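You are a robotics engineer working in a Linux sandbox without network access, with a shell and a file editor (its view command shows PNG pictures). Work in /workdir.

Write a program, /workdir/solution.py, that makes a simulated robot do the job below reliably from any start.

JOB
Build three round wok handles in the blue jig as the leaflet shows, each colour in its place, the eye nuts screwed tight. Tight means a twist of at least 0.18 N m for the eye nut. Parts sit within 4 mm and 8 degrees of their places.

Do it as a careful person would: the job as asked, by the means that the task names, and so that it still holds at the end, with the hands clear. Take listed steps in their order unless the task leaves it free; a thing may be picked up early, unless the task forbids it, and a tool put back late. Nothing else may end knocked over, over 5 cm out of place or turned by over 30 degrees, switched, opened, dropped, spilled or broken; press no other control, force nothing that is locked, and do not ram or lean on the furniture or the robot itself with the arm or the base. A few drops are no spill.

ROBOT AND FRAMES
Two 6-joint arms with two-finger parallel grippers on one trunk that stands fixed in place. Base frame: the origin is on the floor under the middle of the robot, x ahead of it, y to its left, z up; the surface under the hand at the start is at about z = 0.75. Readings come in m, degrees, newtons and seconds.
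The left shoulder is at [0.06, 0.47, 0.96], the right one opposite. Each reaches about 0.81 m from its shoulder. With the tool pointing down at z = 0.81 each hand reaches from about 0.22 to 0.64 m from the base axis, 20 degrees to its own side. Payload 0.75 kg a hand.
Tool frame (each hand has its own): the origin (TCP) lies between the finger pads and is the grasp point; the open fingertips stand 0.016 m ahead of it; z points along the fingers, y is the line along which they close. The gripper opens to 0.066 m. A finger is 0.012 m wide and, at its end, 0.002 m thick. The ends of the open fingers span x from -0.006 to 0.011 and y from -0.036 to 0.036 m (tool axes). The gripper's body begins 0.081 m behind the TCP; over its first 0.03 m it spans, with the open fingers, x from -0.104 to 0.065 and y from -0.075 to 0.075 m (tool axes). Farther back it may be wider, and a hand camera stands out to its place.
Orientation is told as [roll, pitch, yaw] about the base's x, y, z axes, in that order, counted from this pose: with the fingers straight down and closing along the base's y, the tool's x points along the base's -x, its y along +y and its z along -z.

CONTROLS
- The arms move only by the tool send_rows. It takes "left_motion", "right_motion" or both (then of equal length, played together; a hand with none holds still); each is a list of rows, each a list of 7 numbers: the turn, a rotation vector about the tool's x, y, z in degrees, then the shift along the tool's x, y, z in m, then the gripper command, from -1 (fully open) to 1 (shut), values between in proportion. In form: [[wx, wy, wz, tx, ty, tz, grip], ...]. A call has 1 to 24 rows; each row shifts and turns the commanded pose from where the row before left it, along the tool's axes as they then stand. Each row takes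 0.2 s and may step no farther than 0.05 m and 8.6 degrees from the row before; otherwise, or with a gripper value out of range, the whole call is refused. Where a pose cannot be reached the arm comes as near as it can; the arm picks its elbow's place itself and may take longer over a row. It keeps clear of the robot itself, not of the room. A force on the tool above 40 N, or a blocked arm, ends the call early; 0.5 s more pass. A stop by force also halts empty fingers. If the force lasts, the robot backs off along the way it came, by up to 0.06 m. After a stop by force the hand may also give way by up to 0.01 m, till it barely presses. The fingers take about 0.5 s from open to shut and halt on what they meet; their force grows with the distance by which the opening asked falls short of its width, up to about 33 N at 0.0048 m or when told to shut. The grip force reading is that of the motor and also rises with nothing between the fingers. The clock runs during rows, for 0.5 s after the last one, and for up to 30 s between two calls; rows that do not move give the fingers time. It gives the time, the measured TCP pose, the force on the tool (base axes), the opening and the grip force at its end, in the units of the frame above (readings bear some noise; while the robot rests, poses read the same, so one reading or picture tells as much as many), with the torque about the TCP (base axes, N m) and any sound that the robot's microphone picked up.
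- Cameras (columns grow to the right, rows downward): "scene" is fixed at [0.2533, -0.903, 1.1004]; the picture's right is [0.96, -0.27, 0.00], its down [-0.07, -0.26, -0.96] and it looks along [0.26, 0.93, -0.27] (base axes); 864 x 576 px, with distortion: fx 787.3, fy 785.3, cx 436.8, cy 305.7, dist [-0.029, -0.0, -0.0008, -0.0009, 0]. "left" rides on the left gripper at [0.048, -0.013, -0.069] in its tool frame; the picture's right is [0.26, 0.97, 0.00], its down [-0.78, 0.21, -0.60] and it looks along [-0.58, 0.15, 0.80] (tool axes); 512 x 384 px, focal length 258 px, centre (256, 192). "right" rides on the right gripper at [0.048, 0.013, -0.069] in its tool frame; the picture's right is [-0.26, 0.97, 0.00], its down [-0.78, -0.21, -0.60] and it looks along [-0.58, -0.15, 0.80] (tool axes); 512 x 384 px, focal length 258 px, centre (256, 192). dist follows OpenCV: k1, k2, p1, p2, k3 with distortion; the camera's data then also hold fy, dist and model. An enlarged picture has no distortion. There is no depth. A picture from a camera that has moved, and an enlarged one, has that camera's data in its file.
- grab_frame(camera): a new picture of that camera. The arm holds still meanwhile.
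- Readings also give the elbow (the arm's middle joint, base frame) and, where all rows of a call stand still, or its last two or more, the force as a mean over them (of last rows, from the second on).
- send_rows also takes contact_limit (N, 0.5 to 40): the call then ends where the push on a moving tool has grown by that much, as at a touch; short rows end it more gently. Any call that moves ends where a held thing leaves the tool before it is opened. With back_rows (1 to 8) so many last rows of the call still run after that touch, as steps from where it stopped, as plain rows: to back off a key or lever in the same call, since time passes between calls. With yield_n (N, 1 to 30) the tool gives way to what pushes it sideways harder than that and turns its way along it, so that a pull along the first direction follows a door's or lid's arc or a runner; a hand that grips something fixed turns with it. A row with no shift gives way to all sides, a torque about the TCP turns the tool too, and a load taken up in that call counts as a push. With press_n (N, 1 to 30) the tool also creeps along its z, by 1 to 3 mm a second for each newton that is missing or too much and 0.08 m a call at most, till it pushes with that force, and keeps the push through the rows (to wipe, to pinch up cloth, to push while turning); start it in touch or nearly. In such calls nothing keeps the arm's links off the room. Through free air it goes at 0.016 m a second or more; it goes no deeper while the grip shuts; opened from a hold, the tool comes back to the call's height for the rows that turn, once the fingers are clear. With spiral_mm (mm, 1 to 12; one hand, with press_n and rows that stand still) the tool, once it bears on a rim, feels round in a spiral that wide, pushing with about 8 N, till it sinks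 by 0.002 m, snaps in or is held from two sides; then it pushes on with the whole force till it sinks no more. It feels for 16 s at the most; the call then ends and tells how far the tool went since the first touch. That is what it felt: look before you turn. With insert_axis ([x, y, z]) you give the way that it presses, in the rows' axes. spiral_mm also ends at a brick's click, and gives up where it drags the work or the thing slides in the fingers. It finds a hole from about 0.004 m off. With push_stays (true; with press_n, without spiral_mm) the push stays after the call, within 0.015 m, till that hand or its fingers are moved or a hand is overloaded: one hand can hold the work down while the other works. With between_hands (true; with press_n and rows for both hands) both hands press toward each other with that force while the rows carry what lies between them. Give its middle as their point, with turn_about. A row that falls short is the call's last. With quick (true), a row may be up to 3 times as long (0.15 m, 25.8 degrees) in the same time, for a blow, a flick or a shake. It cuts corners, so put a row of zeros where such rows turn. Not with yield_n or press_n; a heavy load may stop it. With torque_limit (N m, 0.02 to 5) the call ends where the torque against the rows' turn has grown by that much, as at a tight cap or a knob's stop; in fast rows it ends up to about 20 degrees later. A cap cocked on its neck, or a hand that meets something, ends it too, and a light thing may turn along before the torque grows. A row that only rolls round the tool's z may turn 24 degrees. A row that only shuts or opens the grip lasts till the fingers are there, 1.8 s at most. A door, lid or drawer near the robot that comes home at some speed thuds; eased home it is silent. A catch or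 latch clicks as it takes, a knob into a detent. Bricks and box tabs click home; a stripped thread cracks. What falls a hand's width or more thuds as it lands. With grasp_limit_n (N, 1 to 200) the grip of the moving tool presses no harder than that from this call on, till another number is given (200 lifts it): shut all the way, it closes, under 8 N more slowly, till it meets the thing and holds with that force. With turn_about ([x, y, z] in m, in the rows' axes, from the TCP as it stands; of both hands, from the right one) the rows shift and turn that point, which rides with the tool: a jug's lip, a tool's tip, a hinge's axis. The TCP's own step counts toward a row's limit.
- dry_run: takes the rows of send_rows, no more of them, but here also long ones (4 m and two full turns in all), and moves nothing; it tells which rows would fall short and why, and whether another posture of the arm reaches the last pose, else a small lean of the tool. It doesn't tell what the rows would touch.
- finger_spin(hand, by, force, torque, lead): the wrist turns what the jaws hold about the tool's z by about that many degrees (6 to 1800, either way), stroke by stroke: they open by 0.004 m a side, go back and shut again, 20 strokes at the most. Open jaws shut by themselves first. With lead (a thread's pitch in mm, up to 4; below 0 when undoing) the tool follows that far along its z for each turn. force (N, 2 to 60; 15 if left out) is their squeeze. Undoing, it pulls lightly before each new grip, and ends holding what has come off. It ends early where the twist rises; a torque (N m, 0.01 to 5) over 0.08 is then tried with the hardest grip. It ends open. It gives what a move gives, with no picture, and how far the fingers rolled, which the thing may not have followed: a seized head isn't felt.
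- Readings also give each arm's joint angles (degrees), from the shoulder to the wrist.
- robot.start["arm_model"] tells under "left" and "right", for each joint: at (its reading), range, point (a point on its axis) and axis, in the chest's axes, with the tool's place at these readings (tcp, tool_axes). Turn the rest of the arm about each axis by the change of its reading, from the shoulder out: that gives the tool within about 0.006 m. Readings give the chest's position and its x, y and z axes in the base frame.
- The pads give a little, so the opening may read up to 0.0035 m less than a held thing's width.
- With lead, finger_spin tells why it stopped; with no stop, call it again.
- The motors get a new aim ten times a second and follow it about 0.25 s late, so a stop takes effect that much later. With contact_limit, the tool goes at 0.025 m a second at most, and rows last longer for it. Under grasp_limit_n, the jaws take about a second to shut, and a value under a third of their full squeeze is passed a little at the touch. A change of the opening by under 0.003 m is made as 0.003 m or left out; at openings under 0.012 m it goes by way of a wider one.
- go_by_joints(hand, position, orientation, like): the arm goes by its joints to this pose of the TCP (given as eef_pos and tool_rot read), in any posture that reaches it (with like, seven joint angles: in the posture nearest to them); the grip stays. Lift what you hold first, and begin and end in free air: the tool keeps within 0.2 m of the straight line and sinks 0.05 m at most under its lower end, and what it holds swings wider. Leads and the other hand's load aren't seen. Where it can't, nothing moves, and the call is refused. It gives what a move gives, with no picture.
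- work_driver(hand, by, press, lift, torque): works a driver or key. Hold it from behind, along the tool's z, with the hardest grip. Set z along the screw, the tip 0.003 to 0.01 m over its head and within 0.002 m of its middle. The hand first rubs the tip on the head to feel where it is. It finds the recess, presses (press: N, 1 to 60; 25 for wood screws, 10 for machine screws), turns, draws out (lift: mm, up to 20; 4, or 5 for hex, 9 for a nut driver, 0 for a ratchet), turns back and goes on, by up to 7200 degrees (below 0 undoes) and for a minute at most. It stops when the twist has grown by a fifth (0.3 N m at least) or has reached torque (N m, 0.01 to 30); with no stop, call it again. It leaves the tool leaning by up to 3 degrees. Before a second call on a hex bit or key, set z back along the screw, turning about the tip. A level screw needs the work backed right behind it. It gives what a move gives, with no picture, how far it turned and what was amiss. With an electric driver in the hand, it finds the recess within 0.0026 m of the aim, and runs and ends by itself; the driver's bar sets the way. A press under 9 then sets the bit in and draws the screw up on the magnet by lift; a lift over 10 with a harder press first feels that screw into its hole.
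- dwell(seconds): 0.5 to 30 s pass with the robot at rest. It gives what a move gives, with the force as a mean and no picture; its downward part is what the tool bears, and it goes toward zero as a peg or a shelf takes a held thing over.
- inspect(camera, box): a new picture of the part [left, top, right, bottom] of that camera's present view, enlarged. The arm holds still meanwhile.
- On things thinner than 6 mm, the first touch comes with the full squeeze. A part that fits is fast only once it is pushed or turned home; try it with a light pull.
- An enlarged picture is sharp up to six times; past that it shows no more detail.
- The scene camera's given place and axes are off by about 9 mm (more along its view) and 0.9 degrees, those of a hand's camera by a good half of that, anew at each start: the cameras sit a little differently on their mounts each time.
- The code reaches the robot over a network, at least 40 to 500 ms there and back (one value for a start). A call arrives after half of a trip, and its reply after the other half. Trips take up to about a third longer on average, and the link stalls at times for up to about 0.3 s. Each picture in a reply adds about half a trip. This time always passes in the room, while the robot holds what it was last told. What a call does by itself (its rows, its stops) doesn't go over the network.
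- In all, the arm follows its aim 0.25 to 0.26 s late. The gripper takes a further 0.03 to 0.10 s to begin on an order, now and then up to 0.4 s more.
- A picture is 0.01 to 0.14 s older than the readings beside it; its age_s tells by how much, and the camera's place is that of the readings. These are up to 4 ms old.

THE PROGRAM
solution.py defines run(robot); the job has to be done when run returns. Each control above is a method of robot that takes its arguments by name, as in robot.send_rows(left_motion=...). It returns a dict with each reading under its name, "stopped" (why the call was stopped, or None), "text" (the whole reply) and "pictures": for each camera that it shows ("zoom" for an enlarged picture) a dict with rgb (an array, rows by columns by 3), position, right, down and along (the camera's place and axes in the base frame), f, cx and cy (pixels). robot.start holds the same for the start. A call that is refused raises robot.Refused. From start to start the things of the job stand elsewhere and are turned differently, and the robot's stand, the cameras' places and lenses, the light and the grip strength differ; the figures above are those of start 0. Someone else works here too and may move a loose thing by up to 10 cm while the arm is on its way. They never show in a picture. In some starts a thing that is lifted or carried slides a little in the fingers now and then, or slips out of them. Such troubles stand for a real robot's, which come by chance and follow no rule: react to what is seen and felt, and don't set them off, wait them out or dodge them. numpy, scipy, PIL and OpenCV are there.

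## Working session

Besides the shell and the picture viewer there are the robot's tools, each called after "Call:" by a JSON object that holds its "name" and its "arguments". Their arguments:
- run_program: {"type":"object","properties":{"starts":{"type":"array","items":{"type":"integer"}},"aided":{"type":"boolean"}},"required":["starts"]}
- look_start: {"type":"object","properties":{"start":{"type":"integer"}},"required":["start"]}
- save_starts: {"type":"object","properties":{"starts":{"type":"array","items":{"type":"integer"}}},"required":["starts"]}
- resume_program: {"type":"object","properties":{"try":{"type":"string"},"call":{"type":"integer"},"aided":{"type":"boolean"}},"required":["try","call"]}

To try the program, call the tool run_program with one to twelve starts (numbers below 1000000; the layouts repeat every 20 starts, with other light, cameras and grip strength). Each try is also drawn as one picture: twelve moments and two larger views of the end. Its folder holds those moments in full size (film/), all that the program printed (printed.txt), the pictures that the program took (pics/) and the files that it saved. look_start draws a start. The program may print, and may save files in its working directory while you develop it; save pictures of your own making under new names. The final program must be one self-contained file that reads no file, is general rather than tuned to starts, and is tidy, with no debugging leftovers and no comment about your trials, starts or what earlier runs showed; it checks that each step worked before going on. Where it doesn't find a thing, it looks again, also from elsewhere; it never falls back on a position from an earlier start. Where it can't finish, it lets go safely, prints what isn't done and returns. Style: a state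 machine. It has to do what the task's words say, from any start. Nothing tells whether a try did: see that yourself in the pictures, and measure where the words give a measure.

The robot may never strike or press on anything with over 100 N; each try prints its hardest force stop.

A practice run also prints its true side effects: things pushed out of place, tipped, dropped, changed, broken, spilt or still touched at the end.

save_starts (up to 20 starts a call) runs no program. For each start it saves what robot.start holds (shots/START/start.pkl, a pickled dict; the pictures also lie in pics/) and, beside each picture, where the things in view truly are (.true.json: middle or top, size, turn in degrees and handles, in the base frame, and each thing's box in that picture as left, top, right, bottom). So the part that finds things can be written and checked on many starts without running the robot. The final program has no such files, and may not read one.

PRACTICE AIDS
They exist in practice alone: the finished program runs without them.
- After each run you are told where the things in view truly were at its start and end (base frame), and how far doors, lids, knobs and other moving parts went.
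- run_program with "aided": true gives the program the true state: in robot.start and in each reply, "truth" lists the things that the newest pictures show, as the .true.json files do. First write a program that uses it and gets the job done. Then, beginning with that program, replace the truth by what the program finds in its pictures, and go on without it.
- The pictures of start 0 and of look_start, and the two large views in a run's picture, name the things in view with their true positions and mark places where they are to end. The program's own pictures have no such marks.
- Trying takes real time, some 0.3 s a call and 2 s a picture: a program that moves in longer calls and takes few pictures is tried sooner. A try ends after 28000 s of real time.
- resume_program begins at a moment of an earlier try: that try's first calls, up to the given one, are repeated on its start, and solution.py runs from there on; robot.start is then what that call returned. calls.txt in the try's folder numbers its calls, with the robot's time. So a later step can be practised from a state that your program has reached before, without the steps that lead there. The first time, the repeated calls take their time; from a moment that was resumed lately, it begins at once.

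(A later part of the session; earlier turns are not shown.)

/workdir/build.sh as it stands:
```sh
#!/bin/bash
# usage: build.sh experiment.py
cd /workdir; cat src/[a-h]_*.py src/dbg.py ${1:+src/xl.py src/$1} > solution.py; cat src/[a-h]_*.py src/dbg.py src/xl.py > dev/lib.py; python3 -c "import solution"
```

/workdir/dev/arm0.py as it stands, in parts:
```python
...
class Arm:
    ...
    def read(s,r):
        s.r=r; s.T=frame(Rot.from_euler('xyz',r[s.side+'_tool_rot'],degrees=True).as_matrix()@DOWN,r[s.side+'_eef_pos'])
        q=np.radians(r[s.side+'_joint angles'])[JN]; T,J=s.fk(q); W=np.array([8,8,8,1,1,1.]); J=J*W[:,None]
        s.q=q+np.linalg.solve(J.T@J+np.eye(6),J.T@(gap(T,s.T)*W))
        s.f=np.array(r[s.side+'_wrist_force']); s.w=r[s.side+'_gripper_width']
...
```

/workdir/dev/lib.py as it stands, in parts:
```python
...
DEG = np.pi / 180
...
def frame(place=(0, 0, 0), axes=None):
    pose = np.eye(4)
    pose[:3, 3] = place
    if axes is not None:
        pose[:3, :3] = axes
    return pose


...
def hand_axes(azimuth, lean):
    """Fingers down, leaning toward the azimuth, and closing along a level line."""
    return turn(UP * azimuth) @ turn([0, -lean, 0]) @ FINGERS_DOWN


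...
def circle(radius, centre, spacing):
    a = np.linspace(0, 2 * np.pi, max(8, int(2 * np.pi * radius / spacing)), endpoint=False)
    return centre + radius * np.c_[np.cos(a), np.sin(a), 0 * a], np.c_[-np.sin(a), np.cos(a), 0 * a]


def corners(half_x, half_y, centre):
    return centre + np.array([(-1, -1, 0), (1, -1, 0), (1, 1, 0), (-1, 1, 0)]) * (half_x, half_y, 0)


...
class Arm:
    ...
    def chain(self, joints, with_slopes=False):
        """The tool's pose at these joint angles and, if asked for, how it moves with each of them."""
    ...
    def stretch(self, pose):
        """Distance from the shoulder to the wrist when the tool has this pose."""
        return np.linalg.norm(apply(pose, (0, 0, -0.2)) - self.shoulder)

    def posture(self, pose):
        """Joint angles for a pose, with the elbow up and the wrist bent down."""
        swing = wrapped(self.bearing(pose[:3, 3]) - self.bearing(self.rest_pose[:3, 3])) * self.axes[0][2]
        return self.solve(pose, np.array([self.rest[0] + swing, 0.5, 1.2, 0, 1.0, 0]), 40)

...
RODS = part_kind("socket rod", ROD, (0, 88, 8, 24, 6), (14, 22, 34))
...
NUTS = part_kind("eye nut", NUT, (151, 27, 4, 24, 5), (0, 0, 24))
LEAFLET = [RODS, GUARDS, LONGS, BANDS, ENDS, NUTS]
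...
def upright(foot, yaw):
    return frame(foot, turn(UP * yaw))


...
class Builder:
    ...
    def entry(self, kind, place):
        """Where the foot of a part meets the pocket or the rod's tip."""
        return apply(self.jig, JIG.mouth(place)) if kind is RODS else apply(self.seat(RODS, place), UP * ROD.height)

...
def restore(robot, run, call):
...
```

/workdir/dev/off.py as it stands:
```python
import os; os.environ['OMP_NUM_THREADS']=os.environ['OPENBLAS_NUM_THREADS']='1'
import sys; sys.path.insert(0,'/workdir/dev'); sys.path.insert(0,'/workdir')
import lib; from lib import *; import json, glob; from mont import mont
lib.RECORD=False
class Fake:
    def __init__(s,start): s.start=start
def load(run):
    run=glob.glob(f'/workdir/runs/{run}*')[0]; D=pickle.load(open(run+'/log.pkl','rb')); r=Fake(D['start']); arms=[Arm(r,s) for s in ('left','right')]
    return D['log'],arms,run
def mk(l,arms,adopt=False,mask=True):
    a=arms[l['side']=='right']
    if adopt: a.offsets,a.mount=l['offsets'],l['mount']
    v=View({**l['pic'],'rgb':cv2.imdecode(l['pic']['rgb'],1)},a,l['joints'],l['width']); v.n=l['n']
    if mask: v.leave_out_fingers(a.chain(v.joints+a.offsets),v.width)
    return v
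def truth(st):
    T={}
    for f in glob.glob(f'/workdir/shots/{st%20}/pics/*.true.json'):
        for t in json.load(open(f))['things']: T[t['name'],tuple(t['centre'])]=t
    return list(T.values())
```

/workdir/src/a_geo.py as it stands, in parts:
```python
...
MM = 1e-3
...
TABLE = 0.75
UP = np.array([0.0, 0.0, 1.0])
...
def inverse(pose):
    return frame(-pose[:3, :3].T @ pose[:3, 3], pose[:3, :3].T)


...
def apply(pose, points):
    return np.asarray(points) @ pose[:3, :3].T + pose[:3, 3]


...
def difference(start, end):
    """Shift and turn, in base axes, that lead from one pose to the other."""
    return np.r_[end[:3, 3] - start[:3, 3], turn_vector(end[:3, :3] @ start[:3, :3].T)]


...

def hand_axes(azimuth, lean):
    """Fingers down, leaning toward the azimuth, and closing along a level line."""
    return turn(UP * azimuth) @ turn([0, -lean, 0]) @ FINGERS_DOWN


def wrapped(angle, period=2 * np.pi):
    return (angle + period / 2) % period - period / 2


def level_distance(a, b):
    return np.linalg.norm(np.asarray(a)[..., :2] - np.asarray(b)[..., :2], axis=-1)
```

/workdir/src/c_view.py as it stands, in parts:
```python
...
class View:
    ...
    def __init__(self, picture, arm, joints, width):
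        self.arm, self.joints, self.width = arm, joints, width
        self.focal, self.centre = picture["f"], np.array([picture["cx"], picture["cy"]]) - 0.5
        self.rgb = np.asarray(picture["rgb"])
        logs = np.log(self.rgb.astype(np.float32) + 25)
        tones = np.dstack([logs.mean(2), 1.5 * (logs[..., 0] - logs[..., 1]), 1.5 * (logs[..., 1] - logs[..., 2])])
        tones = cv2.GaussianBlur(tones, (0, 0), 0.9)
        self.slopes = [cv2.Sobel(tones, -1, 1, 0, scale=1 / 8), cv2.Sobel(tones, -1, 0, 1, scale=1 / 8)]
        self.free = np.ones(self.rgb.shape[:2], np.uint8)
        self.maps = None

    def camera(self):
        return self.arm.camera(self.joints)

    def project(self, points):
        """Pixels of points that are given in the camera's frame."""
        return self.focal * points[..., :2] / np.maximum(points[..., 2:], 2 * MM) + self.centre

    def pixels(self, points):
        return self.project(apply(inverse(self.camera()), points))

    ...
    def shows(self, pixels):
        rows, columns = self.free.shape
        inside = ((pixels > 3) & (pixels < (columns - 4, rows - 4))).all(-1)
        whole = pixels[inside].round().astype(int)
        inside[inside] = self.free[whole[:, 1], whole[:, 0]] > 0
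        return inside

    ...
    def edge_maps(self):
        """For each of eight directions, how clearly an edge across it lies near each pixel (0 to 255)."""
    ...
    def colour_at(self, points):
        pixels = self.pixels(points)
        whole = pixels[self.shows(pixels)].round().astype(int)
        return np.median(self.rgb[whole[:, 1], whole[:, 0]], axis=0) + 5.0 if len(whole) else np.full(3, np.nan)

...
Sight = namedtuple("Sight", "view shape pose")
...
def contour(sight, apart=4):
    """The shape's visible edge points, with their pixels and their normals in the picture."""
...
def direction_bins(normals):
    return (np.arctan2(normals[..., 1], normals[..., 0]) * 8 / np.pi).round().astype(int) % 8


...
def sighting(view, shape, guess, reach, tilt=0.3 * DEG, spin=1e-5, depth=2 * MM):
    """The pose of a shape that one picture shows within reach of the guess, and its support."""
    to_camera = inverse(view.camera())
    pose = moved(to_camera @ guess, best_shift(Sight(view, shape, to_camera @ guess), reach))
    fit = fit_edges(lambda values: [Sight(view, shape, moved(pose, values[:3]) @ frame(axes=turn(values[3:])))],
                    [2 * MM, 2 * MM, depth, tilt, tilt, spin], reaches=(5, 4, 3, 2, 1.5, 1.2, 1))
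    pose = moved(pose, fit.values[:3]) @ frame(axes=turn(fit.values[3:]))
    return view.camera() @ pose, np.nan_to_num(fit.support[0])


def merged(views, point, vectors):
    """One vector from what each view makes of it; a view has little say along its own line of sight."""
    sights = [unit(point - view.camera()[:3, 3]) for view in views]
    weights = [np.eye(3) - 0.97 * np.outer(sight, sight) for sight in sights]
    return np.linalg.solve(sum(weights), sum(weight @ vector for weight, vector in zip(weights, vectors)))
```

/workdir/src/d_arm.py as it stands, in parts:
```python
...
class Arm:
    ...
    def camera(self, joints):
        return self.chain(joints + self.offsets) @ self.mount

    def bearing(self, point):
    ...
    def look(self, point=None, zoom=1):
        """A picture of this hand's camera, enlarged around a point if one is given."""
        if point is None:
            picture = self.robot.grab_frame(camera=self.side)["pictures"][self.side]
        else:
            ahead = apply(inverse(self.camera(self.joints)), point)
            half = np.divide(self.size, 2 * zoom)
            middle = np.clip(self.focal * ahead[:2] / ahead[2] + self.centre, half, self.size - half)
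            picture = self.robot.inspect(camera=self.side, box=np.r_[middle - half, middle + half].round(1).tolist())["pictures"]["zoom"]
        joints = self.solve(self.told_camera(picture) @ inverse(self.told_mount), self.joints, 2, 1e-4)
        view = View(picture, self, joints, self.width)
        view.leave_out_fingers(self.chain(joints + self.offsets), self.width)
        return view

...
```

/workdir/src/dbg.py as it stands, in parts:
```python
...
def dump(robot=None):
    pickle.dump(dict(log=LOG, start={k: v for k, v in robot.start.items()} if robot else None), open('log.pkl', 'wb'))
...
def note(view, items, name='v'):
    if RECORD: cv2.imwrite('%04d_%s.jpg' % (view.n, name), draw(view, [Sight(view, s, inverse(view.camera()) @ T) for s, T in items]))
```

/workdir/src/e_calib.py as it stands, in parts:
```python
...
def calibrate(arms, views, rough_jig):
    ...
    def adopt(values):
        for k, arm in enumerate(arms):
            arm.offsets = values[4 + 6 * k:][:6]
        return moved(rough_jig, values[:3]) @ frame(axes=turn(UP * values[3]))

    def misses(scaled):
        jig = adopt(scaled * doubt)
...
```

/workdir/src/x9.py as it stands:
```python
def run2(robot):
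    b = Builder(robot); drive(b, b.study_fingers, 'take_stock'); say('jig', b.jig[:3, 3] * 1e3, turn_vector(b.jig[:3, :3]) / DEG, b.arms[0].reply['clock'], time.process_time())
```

View /workdir/runs/019_start7/film.png

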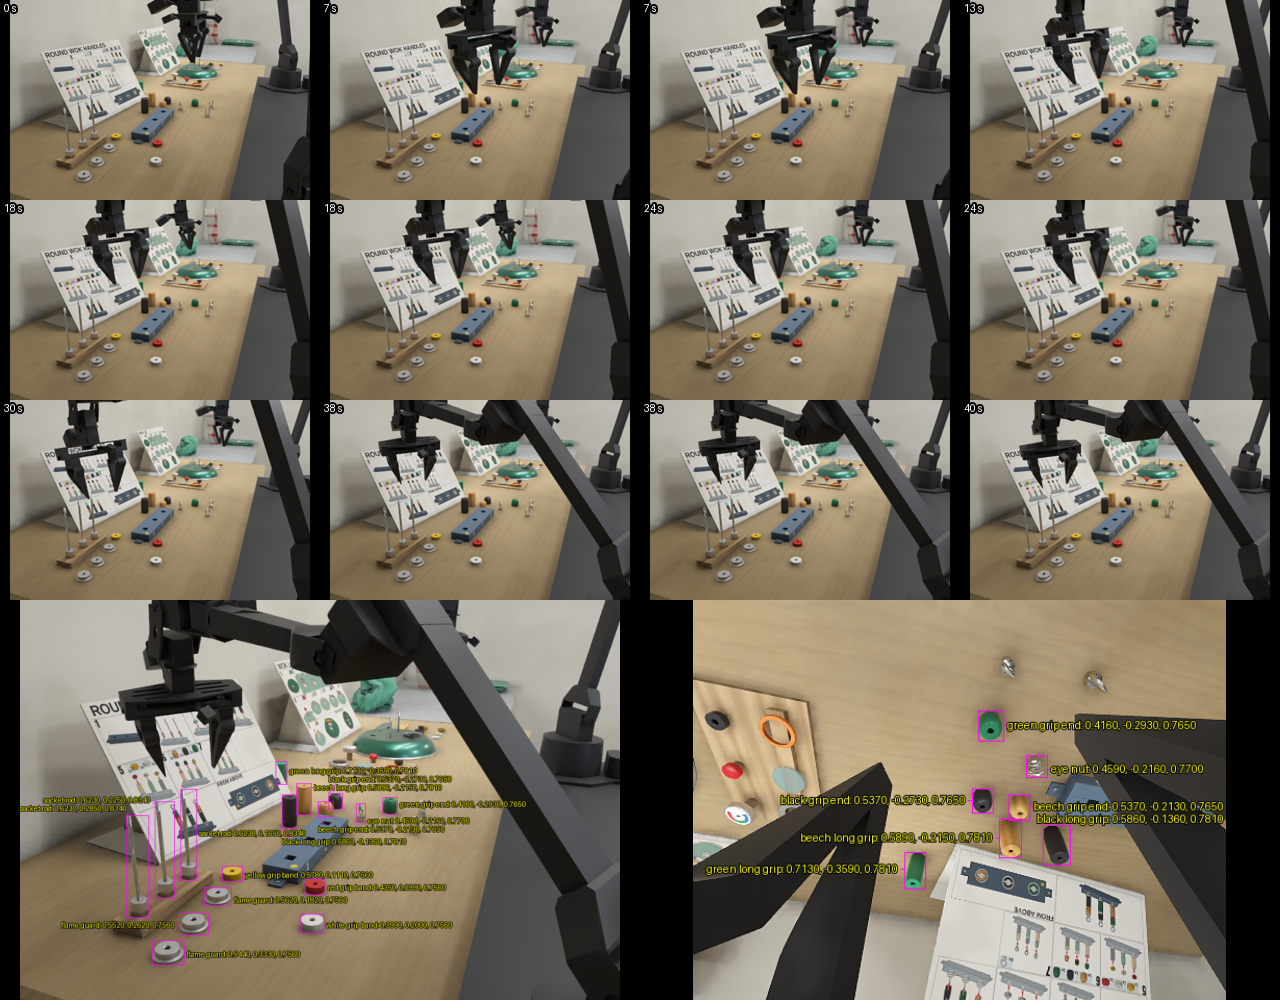

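```bash
cd /workdir/dev && cat > t15.py <<'E'
from off import *
for st in (0,2,4,5,6,7,8,9,10,11,12,13):
    log,arms,run=load('019_start%d'%st if st!=1 else '')
    for a in arms:
        T=[];S=[]
        for l in log:
            if l['kind']=='call' and l['name']=='send_rows':
                R=l['r']; a.note(R); J=a.chain(a.joints,True)[1]
                T.append(J.T@np.r_[R[a.side+'_wrist_force'],R[a.side+'_moment']]); S.append((a.stretch(a.pose),np.linalg.norm(R[a.side+'_wrist_force'])))
        T=np.array(T);S=np.array(S); print(st,a.side,np.abs(T).max(0),np.median(np.abs(T),0),[round(S[S[:,0]<x,1].max(),1) for x in (.55,.565,.575,.585,.6)])
a=arms[0]
for s in (.5,.53,.55,.56,.57,.58,.585,.59,.595):
    G=frame((a.shoulder[0]+np.sqrt(s**2-(1.13-a.shoulder[2])**2)+.2*np.sin(.35),a.shoulder[1],1.13-.2*np.cos(.35)),hand_axes(0,.35)); q=a.posture(G); Ji=np.linalg.inv(a.chain(q,True)[1].T)
    print(s,q/DEG,np.linalg.norm(Ji[:3],axis=0))
E
python3 t15.py
```

```text
0 left [1.85 4.   7.14 0.41 6.33 0.06] [0.26 0.22 0.63 0.11 0.52 0.02] [np.float64(19.9), np.float64(28.5), np.float64(28.5), np.float64(28.5), np.float64(33.7)]
0 right [1.8  4.2  6.23 0.35 4.85 0.08] [0.11 0.32 1.13 0.09 0.47 0.02] [np.float64(10.2), np.float64(10.2), np.float64(23.0), np.float64(23.0), np.float64(26.9)]
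2 left [1.07 4.03 6.7  0.29 4.37 0.07] [0.16 0.45 1.18 0.08 0.6  0.02] [np.float64(18.5), np.float64(18.5), np.float64(24.2), np.float64(24.2), np.float64(24.2)]
2 right [1.23 4.77 6.98 0.27 5.58 0.06] [0.18 0.22 1.17 0.11 0.62 0.02] [np.float64(9.9), np.float64(21.9), np.float64(25.4), np.float64(25.4), np.float64(30.4)]
4 left [0.89 3.84 5.53 0.36 4.46 0.06] [0.17 0.23 0.85 0.06 0.55 0.02] [np.float64(12.5), np.float64(19.2), np.float64(19.2), np.float64(19.2), np.float64(24.2)]
4 right [0.86 4.82 7.19 0.4  5.28 0.07] [0.14 0.47 0.94 0.09 0.33 0.02] [np.float64(12.2), np.float64(19.3), np.float64(21.0), np.float64(26.5), np.float64(29.7)]
5 left [1.37 3.87 6.57 0.47 5.72 0.07] [0.16 0.28 0.73 0.07 0.48 0.02] [np.float64(9.4), np.float64(9.4), np.float64(15.4), np.float64(27.7), np.float64(30.4)]
5 right [0.92 3.72 5.69 0.2  4.05 0.05] [0.16 0.34 0.86 0.06 0.43 0.01] [np.float64(17.2), np.float64(19.0), np.float64(19.0), np.float64(22.5), np.float64(22.5)]
6 left [2.29 4.63 7.3  0.27 6.94 0.06] [0.18 0.4  1.03 0.07 0.54 0.02] [np.float64(12.5), np.float64(12.5), np.float64(12.6), np.float64(28.3), np.float64(36.7)]
6 right [1.02 4.04 5.75 0.45 4.4  0.07] [0.16 0.42 0.8  0.1  0.5  0.02] [np.float64(14.2), np.float64(14.2), np.float64(17.7), np.float64(17.7), np.float64(24.3)]
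7 left [0.86 4.79 7.73 0.23 6.65 0.07] [0.19 0.8  2.6  0.11 1.29 0.03] [np.float64(18.8), np.float64(18.8), np.float64(18.8), np.float64(18.8), np.float64(35.2)]
7 right [0.41 1.83 3.2  0.31 1.49 0.04] [0.17 0.26 1.08 0.14 0.49 0.02] [np.float64(11.7), np.float64(11.7), np.float64(11.7), np.float64(11.7), np.float64(11.7)]
8 left [2.07 3.83 6.58 0.3  5.49 0.05] [0.15 0.45 0.99 0.09 0.6  0.02] [np.float64(15.9), np.float64(18.7), np.float64(18.7), np.float64(29.1), np.float64(29.1)]
8 right [0.5  4.2  5.71 0.25 4.46 0.06] [0.17 0.36 1.05 0.09 0.53 0.02] [np.float64(16.8), np.float64(16.8), np.float64(16.8), np.float64(24.3), np.float64(24.3)]
9 left [1.61 3.33 5.62 0.46 4.54 0.08] [0.17 0.5  1.1  0.11 0.48 0.01] [np.float64(11.3), np.float64(16.9), np.float64(18.0), np.float64(18.0), np.float64(24.6)]
9 right [1.12 3.36 4.95 0.25 3.68 0.07] [0.19 0.22 0.71 0.07 0.41 0.02] [np.float64(11.7), np.float64(16.8), np.float64(18.8), np.float64(21.1), np.float64(21.1)]
10 left [2.16 3.43 6.82 0.41 5.76 0.08] [0.13 0.46 1.09 0.09 0.45 0.02] [np.float64(14.6), np.float64(16.1), np.float64(21.7), np.float64(21.7), np.float64(30.9)]
10 right [0.85 2.88 4.67 0.43 3.34 0.07] [0.15 0.42 1.19 0.13 0.52 0.02] [np.float64(16.6), np.float64(16.6), np.float64(18.6), np.float64(18.6), np.float64(18.6)]
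11 left [0.56 4.84 7.72 0.24 6.43 0.06] [0.23 0.71 2.36 0.08 1.24 0.01] [np.float64(19.1), np.float64(19.1), np.float64(19.1), np.float64(19.1), np.float64(34.4)]
11 right [0.52 1.19 2.34 0.16 1.37 0.05] [0.16 0.23 0.65 0.07 0.37 0.02] [np.float64(8.3), np.float64(8.3), np.float64(8.3), np.float64(8.3), np.float64(8.3)]
12 left [0.67 4.23 5.75 0.31 4.26 0.06] [0.1  0.33 0.67 0.11 0.37 0.02] [np.float64(23.1), np.float64(23.1), np.float64(23.1), np.float64(23.1), np.float64(23.1)]
12 right [1.25 4.12 6.38 0.39 4.94 0.08] [0.18 0.59 1.97 0.11 0.7  0.02] [np.float64(18.3), np.float64(18.3), np.float64(22.7), np.float64(26.7), np.float64(26.7)]
13 left [1.25 3.69 5.77 0.3  4.19 0.07] [0.21 0.25 0.42 0.1  0.29 0.02] [np.float64(10.5), np.float64(10.5), np.float64(20.2), np.float64(22.2), np.float64(25.8)]
13 right [1.35 4.67 6.47 0.36 4.99 0.07] [0.14 0.23 0.56 0.07 0.62 0.02] [np.float64(16.5), np.float64(19.9), np.float64(19.9), np.float64(24.1), np.float64(27.7)]
0.5 [-0.01 24.92 79.98  0.01 55.09 -0.05] [2.13 3.51 5.85 0.89 3.58 2.51]
0.53 [-0.01 31.42 69.16  0.01 59.41 -0.05] [1.99 3.86 6.82 0.79 3.93 2.27]
0.55 [-0.01 36.26 60.79  0.01 62.94 -0.05] [1.91 4.3  7.88 0.73 4.38 2.13]
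0.56 [-0.01 38.93 56.06  0.01 65.   -0.05] [1.87 4.64 8.66 0.71 4.73 2.06]
0.57 [-0.01 41.84 50.81  0.01 67.34 -0.05] [1.84 5.13 9.75 0.68 5.23 1.99]
0.58 [-0.01 45.13 44.77  0.01 70.08 -0.05] [ 1.8   5.92 11.44  0.66  6.03  1.92]
0.585 [-0.01 46.99 41.32  0.01 71.67 -0.05] [ 1.79  6.52 12.72  0.64  6.65  1.88]
0.59 [-0.01 49.06 37.43  0.01 73.49 -0.05] [ 1.77  7.4  14.56  0.63  7.55  1.84]
0.595 [-0.01 51.47 32.87  0.01 75.65 -0.05] [ 1.75  8.86 17.59  0.62  9.04  1.8 ]
```

```bash
cd /workdir && cat > src/g_find.py <<'E'
# ---------------------------------------------------------------- finding the parts

TILE, GRID = 40 * MM, 2.5 * MM
Find = namedtuple("Find", "support kind pose tint")


def best_views(views, point, count):
    """The nearest views that have the point well in sight."""
    around = point + np.vstack([corners(15 * MM, 15 * MM, UP * 15 * MM), np.zeros(3)])
    showing = [view for view in views if view.shows(view.pixels(around)).all()]
    return sorted(showing, key=lambda view: np.linalg.norm(view.camera()[:3, 3] - point) / view.focal)[:count]


def votes(views, shape, pose, shifts):
    """How well the views agree that the shape has this pose, for each of these shifts of it."""
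    scores = []
    for view in views:
        to_camera = inverse(view.camera())
        points, _, normals = contour(Sight(view, shape, to_camera @ pose), 5)
        pixels = view.project(apply(to_camera, apply(pose, points) + shifts[:, None]))
        u, v = np.clip(pixels.round().astype(int), 0, np.subtract(view.free.shape[::-1], 1)).T
        if len(points) > 7:
            scores.append(view.edge_maps()[direction_bins(normals)[:, None], v, u].mean(0) / 255)
    return np.sum(scores, axis=0) / (len(scores) + 0.5) if scores else np.zeros(len(shifts))


def likely_poses(views, kind, tiles, least=0.36):
    """Upright poses of a kind of part that the pictures' edges suggest, at most one for each tile."""
    steps = np.arange(-TILE / 2, TILE / 2, GRID) + GRID / 2
    shifts, found = np.array(list(product(steps, steps, [0]))), []
    yaws = np.arange(0, np.pi, np.pi / 6) if kind is NUTS else [0]
    for tile, near in tiles:
        scores = np.array([votes(near, kind.shape, upright(tile, yaw), shifts) for yaw in yaws])
        turned, shifted = np.unravel_index(scores.argmax(), scores.shape)
        if scores.max() > least:
            found.append((scores.max(), upright(tile + shifts[shifted], yaws[turned])))
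    found.sort(key=lambda entry: -entry[0])
    return [(s, pose) for k, (s, pose) in enumerate(found) if all(level_distance(pose[:3, 3], p[:3, 3]) > 0.02 for _, p in found[:k])]


def standing(view, kind, guess, reach):
    """Where one picture shows a part that stands upright near the guess, and the support for that."""
    pose, support = sighting(view, kind.shape, guess, reach, spin=10 * DEG if kind.shape.period else 1e-5)
    ray = apply(pose, UP * min(kind.shape.height, 0.06) / 2) - view.camera()[:3, 3]
    foot = pose[:3, 3] + ray * (guess[2, 3] - pose[2, 3]) / ray[2]
    return upright(foot, yaw_of(pose)), support


def tint(view, kind, pose):
    """The colour of a part against that of the table around it: how much lighter, redder and bluer it is."""
    own = view.colour_at(apply(pose, circle(8.5 * MM, UP * kind.shape.height, 2 * MM)[0]))
    around = view.colour_at(np.vstack([circle(radius, (*pose[:2, 3], TABLE), 5 * MM)[0] for radius in (0.03, 0.045, 0.06)]))
    red, green, blue = np.log(own / around)
    return np.array([(red + green + blue) / 3, red - green, blue - green])


def examine(views, kind, guess):
    """What the nearest views together make of a part that is guessed to stand here."""
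    near = best_views(views, guess[:3, 3], 5)
    poses, supports = zip(*[standing(view, kind, guess, 3 * MM) for view in near]) if near else ([guess], [0])
    weights = np.square(supports) + 1e-9
    steps = np.average([difference(guess, pose) for pose in poses], axis=0, weights=weights)
    colour = np.nanmedian([tint(view, kind, pose) for view, pose in zip(near, poses)], axis=0) if near else np.zeros(3)
    scatter = np.sqrt(np.average([level_distance(pose[:3, 3], guess[:3, 3] + steps[:3]) ** 2 for pose in poses], weights=weights))
    return Find(np.sum(supports) / (len(supports) + 0.3), kind, upright(guess[:3, 3] + steps[:3], yaw_of(guess) + steps[5]), np.r_[colour, scatter * 1e3, len(near)])
E
python3 - <<'E'
s=open('/workdir/src/a_geo.py').read()
s=s.replace('''def hand_axes(''','''def yaw_of(pose):
    return np.arctan2(pose[1, 0], pose[0, 0])


def hand_axes(''')
open('/workdir/src/a_geo.py','w').write(s)
s=open('/workdir/src/d_arm.py').read()
s=s.replace('''        return self.chain(joints + self.offsets) @ self.mount
''','''        return self.chain(joints + self.offsets) @ self.mount
''')
open('/workdir/src/d_arm.py','w').write(s)
s=open('/workdir/src/c_view.py').read()
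s=s.replace('''        self.maps = None

    def camera(self):
        return self.arm.camera(self.joints)
''','''        self.maps, self.camera = None, arm.camera(joints)
''').replace('view.camera()','view.camera').replace('self.camera()','self.camera')
s=s[:s.index('def merged(')].rstrip()+'\n\n\n'
open('/workdir/src/c_view.py','w').write(s)
import re,glob
for f in ['e_calib','g_find','h_job','dbg']:
    s=open(f'/workdir/src/{f}.py').read()
    s=re.sub(r'(view|views\[\d\])\.camera\(\)',r'\1.camera',s)
    if f=='e_calib':
        s=s.replace('''            arm.offsets = values[4 + 6 * k:][:6]
''','''            arm.offsets = values[4 + 6 * k:][:6]
        for view in views:
            view.camera = view.arm.camera(view.joints)
''')
    open(f'/workdir/src/{f}.py','w').write(s)
E
./build.sh x9.py; cat >> dev/off.py <<'E'
def survey(run):
    log,arms,d=load(run); S=pickle.load(open(d+'/states.pkl','rb')); k=[k for k in S if S[k]['state']=='take_stock'][0]
    b,_=restore(Fake(pickle.load(open(d+'/log.pkl','rb'))['start']),run,k)
    b.views=[mk(l,b.arms) for l in log if l['kind']=='pic' and 17<l['n']<=k]
    T={}
    for l in log:
        if l['kind']=='call':
            for t in l['r'].get('truth') or []: T[t['name'],tuple(t['centre'])]=t
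    return b,list(T.values())
E
cat > dev/t16.py <<'E'
from off import *
for st in sys.argv[1:]:
    b,T=survey('019_start'+st); print('start',st,len(b.views),len(T)); t=time.time()
    tiles=[np.array([x,y,TABLE]) for x in np.arange(.28,.8,TILE) for y in np.arange(-.56,.45,TILE)]
    tiles=[(p,best_views(b.views,p,4)) for p in tiles]; print(np.array([len(n) for p,n in tiles]).reshape(-1,26))
    for kind in LEAFLET:
        out=[]
        for s,pose in likely_poses(b.views,kind,[(p+UP*.004*(kind is RODS),n) for p,n in tiles])[:14]:
            f=examine(b.views,kind,pose); n=min(T,key=lambda t:level_distance(t['centre'],f.pose[:3,3])); d=level_distance(n['centre'],f.pose[:3,3])
            out.append((f.support,'%s vote %.2f sup %.2f'%(kind.name,s,f.support),f.pose[:2,3]*1e3,f.tint,(n['name'],round(d*1e3,1),round(wrapped(n['yaw']*DEG-yaw_of(f.pose),np.pi)/DEG)) if d<.03 else ''))
        for o in sorted(out,key=lambda o:-o[0])[:7]: print(*o[1:])
        print(time.time()-t)
E
cd dev; python3 t16.py 0
```

```text
start 0 27 16
[[1 1 1 1 0 0 0 1 1 1 1 1 3 4 2 0 1 1 1 0 0 0 1 1 1 2]
 [2 2 3 3 3 3 2 3 3 4 1 2 4 4 4 1 2 2 2 2 1 1 2 3 3 3]
 [2 2 3 3 3 3 2 3 3 3 4 4 4 4 4 4 4 4 4 4 4 3 3 3 3 3]
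 [3 3 3 3 3 3 2 2 4 4 4 4 4 4 4 4 4 4 4 4 4 4 4 4 3 3]
 [3 4 4 4 3 2 3 3 4 4 4 4 4 4 4 4 4 4 4 4 4 4 4 4 3 3]
 [2 3 4 4 4 4 4 4 4 4 4 4 4 4 4 4 4 4 4 4 4 4 4 4 4 4]
 [1 3 4 4 4 4 4 4 4 4 4 4 4 4 4 4 4 4 4 4 4 4 4 4 4 4]
 [1 2 4 4 4 4 4 4 4 4 4 4 4 4 4 4 4 4 4 4 4 4 4 4 4 4]
 [1 2 4 4 4 4 4 4 4 4 4 4 4 4 4 4 4 4 4 4 4 4 4 4 4 4]
 [4 4 4 4 4 4 4 4 4 4 4 4 4 4 4 4 4 4 4 4 4 4 4 4 4 4]
 [4 4 4 4 4 4 4 4 4 4 4 4 4 4 4 4 4 4 4 4 4 4 4 4 3 3]
 [4 4 4 4 4 4 4 4 4 4 4 4 4 4 4 4 4 4 4 4 4 4 4 4 4 4]
 [4 4 4 4 4 4 4 4 4 4 4 4 4 4 4 4 4 4 4 4 4 4 4 4 4 4]]
socket rod vote 0.58 sup 0.54 [625.27 288.16] [ 0.02 -0.02  0.02  0.9   5.  ] ('socket rod', np.float64(3.9), 89)
socket rod vote 0.55 sup 0.54 [624.97 227.81] [ 0.04 -0.15  0.26  0.73  5.  ] ('socket rod', np.float64(3.4), -89)
socket rod vote 0.57 sup 0.53 [626.15 167.59] [-0.03 -0.09  0.2   1.17  5.  ] ('socket rod', np.float64(4.1), -89)
socket rod vote 0.43 sup 0.37 [374.74 458.34] [-0.13 -0.08  0.05  1.2   3.  ] 
socket rod vote 0.45 sup 0.36 [ 481.1  -401.74] [ 0.02 -0.04  0.02  1.34  4.  ] ('green grip end', np.float64(1.7), 75)
socket rod vote 0.39 sup 0.33 [395.35 413.95] [-0.36 -0.1   0.23  1.12  4.  ] 
socket rod vote 0.41 sup 0.32 [643.28 217.55] [ 0.11 -0.15  0.28  1.93  5.  ] ('socket rod', np.float64(21.6), 90)
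4.632524490356445
flame guard vote 0.71 sup 0.69 [532.94 194.28] [ 0.27 -0.16  0.31  1.05  5.  ] ('flame guard', np.float64(3.7), 78)
flame guard vote 0.72 sup 0.67 [401.56 179.97] [ 0.18 -0.14  0.28  0.92  5.  ] ('flame guard', np.float64(2.7), -61)
flame guard vote 0.71 sup 0.66 [522.27 332.36] [ 0.23 -0.14  0.3   1.22  5.  ] ('flame guard', np.float64(2.7), 76)
flame guard vote 0.71 sup 0.52 [446.18 340.16] [ 0.58 -0.15  0.28  0.7   5.  ] ('white grip band', np.float64(2.5), -80)
flame guard vote 0.76 sup 0.49 [470.41 148.31] [-0.38  1.18  0.35  0.85  5.  ] ('red grip band', np.float64(4.1), 82)
flame guard vote 0.58 sup 0.48 [ 484.1  -581.13] [ 0.07  0.05 -0.02  4.46  2.  ] 
flame guard vote 0.76 sup 0.45 [469.97 203.52] [ 0.02  0.   -1.12  0.63  5.  ] ('yellow grip band', np.float64(3.9), 88)
6.359467506408691
long grip vote 0.74 sup 0.71 [ 661.73 -106.62] [-0.65 -0.1   0.33  2.02  5.  ] ('black long grip', np.float64(5.8), -70)
long grip vote 0.65 sup 0.69 [ 601.86 -255.38] [ 0.14  0.08 -0.21  1.79  5.  ] ('beech long grip', np.float64(5.5), 75)
long grip vote 0.76 sup 0.60 [ 569.35 -415.  ] [-0.44 -0.98 -0.05  1.38  5.  ] ('green long grip', np.float64(6.1), -58)
long grip vote 0.47 sup 0.35 [ 485.93 -555.01] [-0.02 -0.08 -0.04  0.97  2.  ] 
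long grip vote 0.46 sup 0.34 [446.19 338.17] [ 0.01 -0.    0.01  1.61  5.  ] ('white grip band', np.float64(1.2), -80)
long grip vote 0.49 sup 0.31 [469.08 146.83] [-0.01  0.   -0.02  2.61  5.  ] ('red grip band', np.float64(2.2), 82)
long grip vote 0.46 sup 0.30 [ 773.69 -237.09] [ 0.5  -0.13  0.26  1.47  5.  ] 
8.108370542526245
grip band vote 0.75 sup 0.66 [446.3  340.21] [ 0.58 -0.15  0.28  0.67  5.  ] ('white grip band', np.float64(2.6), -80)
grip band vote 0.79 sup 0.64 [469.51 148.32] [-0.38  1.18  0.35  0.52  5.  ] ('red grip band', np.float64(3.4), 82)
grip band vote 0.79 sup 0.60 [469.63 203.39] [-0.01 -0.01 -1.21  0.71  5.  ] ('yellow grip band', np.float64(3.6), 88)
grip band vote 0.71 sup 0.54 [401.41 178.63] [ 0.18 -0.14  0.27  1.3   5.  ] ('flame guard', np.float64(2.4), -61)
grip band vote 0.70 sup 0.51 [532.2  193.55] [ 0.27 -0.16  0.32  1.13  5.  ] ('flame guard', np.float64(2.7), 78)
grip band vote 0.70 sup 0.49 [521.88 331.62] [ 0.24 -0.15  0.29  1.25  5.  ] ('flame guard', np.float64(1.8), 76)
grip band vote 0.59 sup 0.46 [ 633.91 -193.42] [ 0.07  0.09 -0.24  1.27  5.  ] ('beech grip end', np.float64(8.3), 53)
9.430088758468628
grip end vote 0.71 sup 0.66 [ 442.86 -271.75] [-0.58 -0.08  0.29  1.16  5.  ] ('black grip end', np.float64(5.9), 77)
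grip end vote 0.67 sup 0.64 [ 631.92 -193.84] [ 0.21  0.05 -0.16  1.4   5.  ] ('beech grip end', np.float64(6.3), 53)
grip end vote 0.74 sup 0.51 [ 484.65 -401.26] [-0.25 -0.56 -0.02  1.26  4.  ] ('green grip end', np.float64(5.0), 73)
grip end vote 0.52 sup 0.46 [ 490.81 -573.69] [-0.17  0.15 -0.21  1.61  2.  ] 
grip end vote 0.55 sup 0.36 [ 641.21 -568.22] [-0.21  0.03  0.02  0.77  4.  ] 
grip end vote 0.55 sup 0.35 [ 571.19 -416.28] [-0.74 -0.83 -0.13  1.19  5.  ] ('green long grip', np.float64(7.4), -58)
grip end vote 0.55 sup 0.35 [633.91 289.31] [ 0.26 -0.14  0.28  1.81  5.  ] ('socket rod', np.float64(11.7), 90)
11.03568434715271
eye nut vote 0.61 sup 0.53 [ 374.27 -111.49] [-0.02 -0.    0.02  1.3   5.  ] ('eye nut', np.float64(5.3), -3)
eye nut vote 0.59 sup 0.49 [ 409.98 -379.15] [-0.02 -0.02  0.    0.95  3.  ] 
eye nut vote 0.57 sup 0.45 [ 362.98 -240.2 ] [-0.02 -0.   -0.01  0.78  3.  ] 
eye nut vote 0.50 sup 0.41 [753.16 171.52] [-0.06 -0.13  0.23  1.24  5.  ] 
eye nut vote 0.52 sup 0.37 [629.   288.69] [ 0.19 -0.08  0.24  1.68  5.  ] ('socket rod', np.float64(7.0), -30)
eye nut vote 0.57 sup 0.35 [464.28 141.79] [-0.16  0.03 -0.03  1.36  5.  ] ('red grip band', np.float64(5.0), -68)
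eye nut vote 0.52 sup 0.34 [509.16 325.92] [ 0.15 -0.13  0.27  1.05  5.  ] ('flame guard', np.float64(12.5), -44)
17.82953953742981
```

```bash
cd /workdir/dev && cat > t16.py <<'E'
from off import *
for st in sys.argv[1:]:
    b,T=survey('019_start'+st); t=time.time()
    tiles=[np.array([x,y,TABLE]) for x in np.arange(.28,.8,TILE) for y in np.arange(-.56,.45,TILE)]
    tiles=[(p,best_views(b.views,p,4)) for p in tiles]; F=[]
    for kind in LEAFLET:
        for s,pose in likely_poses(b.views,kind,[(p+UP*.004*(kind is RODS),n) for p,n in tiles])[:16]:
            f=examine(b.views,kind,pose); F.append((kind.name,s,f.support,f.pose,f.tint))
    pickle.dump((F,T,b.jig),open('/tmp/F%s.pkl'%st,'wb'))
E
(python3 t16.py 0 2 4 5 6 & python3 t16.py 8 9 10 12 13; wait)
cat > t17.py <<'E'
from off import *
import collections
R=collections.defaultdict(list); N=collections.defaultdict(list)
for st in (0,2,4,5,6,8,9,10,12,13):
    F,T,jig=pickle.load(open('/tmp/F%s.pkl'%st,'rb')); got=set()
    for name,s,sup,pose,tint in F:
        n=min(T,key=lambda t:level_distance(t['centre'],pose[:3,3])); d=level_distance(n['centre'],pose[:3,3])
        if d<.017 and name in n['name']: R[n['name']].append(np.r_[s,sup,tint]); got.add(id(n))
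        elif d>.035 and sup>.33: N[name].append((st,round(s,2),round(sup,2),(pose[:2,3]*1e3).round(),tint))
    print(st,'missing',[n['name'] for n in T if id(n) not in got])
for k,v in sorted(R.items(),key=lambda e:e[0].split()[-1]): v=np.array(v); print(k,len(v),'min',v.min(0),'max',v.max(0))
for k,v in N.items():
    print(k)
    for x in sorted(v,key=lambda x:-x[2])[:36 if 'nut' in k else 4]: print('  ',*x)
E
python3 t17.py
```

```text
0 missing []
2 missing []
4 missing []
5 missing []
6 missing []
8 missing []
9 missing []
10 missing []
12 missing []
13 missing []
yellow grip band 10 min [ 0.74  0.58 -0.13 -0.01 -1.37  0.49  3.  ] max [ 0.8   0.68 -0.    0.03 -1.03  1.14  5.  ]
red grip band 10 min [ 0.79  0.64 -0.55  1.08  0.28  0.19  3.  ] max [ 0.81  0.71 -0.3   1.37  0.39  0.88  5.  ]
white grip band 10 min [ 0.74  0.66  0.49 -0.16  0.26  0.61  5.  ] max [ 0.78  0.76  0.6  -0.12  0.31  1.28  5.  ]
green grip end 10 min [ 0.73  0.43 -0.47 -1.01 -0.07  0.53  3.  ] max [ 0.79  0.58 -0.25 -0.54 -0.01  2.36  5.  ]
black grip end 10 min [ 0.65  0.61 -0.75 -0.11  0.22  0.87  3.  ] max [ 0.77  0.66 -0.58 -0.05  0.31  2.94  5.  ]
beech grip end 10 min [ 0.64  0.55  0.16  0.01 -0.23  0.61  5.  ] max [ 0.7   0.64  0.26  0.07 -0.07  2.16  5.  ]
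green long grip 10 min [ 0.75  0.55 -0.44 -1.04 -0.06  0.63  5.  ] max [ 0.78  0.66 -0.3  -0.81  0.    1.77  5.  ]
black long grip 10 min [ 0.72  0.6  -0.76 -0.12  0.27  0.43  5.  ] max [ 0.77  0.75 -0.6  -0.09  0.33  2.02  5.  ]
beech long grip 10 min [ 0.64  0.58  0.12  0.04 -0.21  0.63  5.  ] max [ 0.71  0.79  0.22  0.09 -0.14  1.95  5.  ]
flame guard 30 min [ 0.7   0.64  0.16 -0.16  0.24  0.31  5.  ] max [ 0.77  0.77  0.4  -0.12  0.31  1.75  5.  ]
eye nut 12 min [ 0.55  0.43 -0.13 -0.01 -0.01  0.5   3.  ] max [0.62 0.57 0.01 0.   0.04 1.58 5.  ]
socket rod 30 min [ 0.54  0.53 -0.11 -0.19  0.02  0.31  5.  ] max [ 0.64  0.65  0.69 -0.01  0.29  1.38  5.  ]
socket rod
   2 0.46 0.46 [383. 458.] [ 0.02 -0.09  0.11  0.6   3.  ]
   9 0.47 0.46 [391. 456.] [-0.01 -0.09  0.14  1.03  3.  ]
   9 0.42 0.46 [397. 402.] [-0.32 -0.11  0.25  0.98  3.  ]
   5 0.45 0.44 [386. 459.] [ 0.05 -0.07  0.08  1.14  3.  ]
flame guard
   2 0.6 0.49 [ 489. -579.] [0.08 0.01 0.   4.33 3.  ]
   0 0.58 0.48 [ 484. -581.] [ 0.07  0.05 -0.02  4.46  2.  ]
   4 0.59 0.44 [ 482. -583.] [ 0.07  0.01 -0.    5.26  3.  ]
   9 0.6 0.44 [ 485. -582.] [ 0.1   0.03 -0.    5.    3.  ]
long grip
   8 0.47 0.41 [779. 237.] [ 0.09 -0.06  0.01  1.52  5.  ]
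   9 0.5 0.39 [ 772. -136.] [-0.12  0.01 -0.    1.89  5.  ]
   12 0.48 0.38 [761.  92.] [ 0.29 -0.13  0.22  1.16  5.  ]
   13 0.45 0.38 [ 742. -142.] [ 0.02 -0.   -0.    2.61  5.  ]
grip band
   2 0.58 0.49 [ 489. -580.] [0.09 0.   0.   4.98 3.  ]
   4 0.58 0.44 [ 481. -582.] [0.06 0.01 0.01 4.27 3.  ]
   9 0.59 0.43 [ 637. -580.] [-0.3   0.01  0.05  4.6   4.  ]
   8 0.58 0.41 [ 643. -582.] [-0.23  0.06 -0.01  3.76  4.  ]
grip end
   0 0.52 0.46 [ 491. -574.] [-0.17  0.15 -0.21  1.61  2.  ]
   8 0.59 0.46 [ 486. -578.] [-0.11  0.13 -0.07  1.9   3.  ]
   5 0.56 0.45 [ 474. -575.] [-0.11  0.14 -0.08  0.74  3.  ]
   4 0.55 0.43 [ 479. -575.] [-0.29  0.22 -0.12  0.27  3.  ]
eye nut
   2 0.62 0.57 [ 473. -302.] [ 0.06 -0.02  0.01  1.74  5.  ]
   13 0.59 0.57 [ 416. -322.] [ 0.01 -0.01  0.02  1.46  3.  ]
   4 0.56 0.55 [ 460. -340.] [-0.03 -0.    0.    1.13  4.  ]
   13 0.6 0.55 [ 466. -231.] [-0.02 -0.01  0.02  0.8   5.  ]
   9 0.62 0.54 [ 413. -177.] [-0.06 -0.01 -0.01  0.95  5.  ]
   5 0.58 0.53 [ 357. -339.] [0.   0.   0.02 1.5  3.  ]
   10 0.62 0.53 [ 451. -283.] [-0.03 -0.01 -0.    0.96  5.  ]
   10 0.59 0.53 [ 400. -246.] [-0.03 -0.    0.    0.75  5.  ]
   5 0.6 0.52 [ 360. -292.] [-0.01 -0.02  0.03  1.32  3.  ]
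   2 0.59 0.5 [ 470. -235.] [-0.01 -0.01  0.01  1.48  5.  ]
   0 0.59 0.49 [ 410. -379.] [-0.02 -0.02  0.    0.95  3.  ]
   6 0.6 0.49 [ 429. -249.] [-0.03  0.    0.02  0.41  2.  ]
   12 0.55 0.49 [ 395. -403.] [-0.09 -0.01 -0.01  1.12  3.  ]
   6 0.64 0.46 [ 489. -292.] [0.03 0.   0.01 1.14 5.  ]
   0 0.57 0.45 [ 363. -240.] [-0.02 -0.   -0.01  0.78  3.  ]
   4 0.59 0.45 [ 568. -156.] [ 0.   -0.01 -0.05  1.43  5.  ]
   9 0.62 0.43 [ 421. -364.] [-0.05 -0.01  0.04  0.71  3.  ]
   5 0.55 0.42 [777. -72.] [-0.45 -0.06  0.06  2.5   5.  ]
   9 0.57 0.42 [ 759. -174.] [-0.59 -0.15  0.12  1.86  5.  ]
   12 0.56 0.42 [ 432. -452.] [-0.02 -0.01  0.01  1.44  4.  ]
   0 0.5 0.41 [753. 172.] [-0.06 -0.13  0.23  1.24  5.  ]
   8 0.56 0.41 [767.  89.] [-0.49 -0.16  0.12  1.97  5.  ]
   9 0.55 0.41 [ 742. -130.] [-0.84 -0.18  0.13  2.22  5.  ]
   12 0.57 0.41 [756.  85.] [ 0.11 -0.13  0.25  1.87  5.  ]
   12 0.53 0.41 [603. 220.] [-0.13  0.05 -0.02  1.29  5.  ]
   13 0.55 0.41 [ 724. -143.] [-0.6  -0.04  0.06  1.95  5.  ]
   2 0.54 0.4 [777.  -6.] [-0.42 -0.26  0.12  2.84  5.  ]
   8 0.64 0.4 [773.  37.] [-0.08 -0.16  0.04  0.93  5.  ]
   8 0.54 0.4 [752. -53.] [ 0.27 -0.06  0.07  1.87  5.  ]
   8 0.54 0.39 [780. 250.] [0.04 0.   0.   2.05 5.  ]
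   10 0.54 0.39 [709. -67.] [-0.35 -0.26  0.14  1.33  5.  ]
   4 0.57 0.38 [722. -39.] [-0.37 -0.28  0.25  2.05  5.  ]
   4 0.53 0.38 [ 625. -571.] [ 0.01 -0.    0.12  5.19  3.  ]
   6 0.56 0.38 [767.  56.] [-0.26 -0.24  0.17  2.32  5.  ]
   9 0.52 0.38 [ 626. -566.] [-0.19  0.05  0.01  0.8   4.  ]
   12 0.57 0.38 [780. 106.] [ 0.03 -0.03  0.    1.17  5.  ]
```

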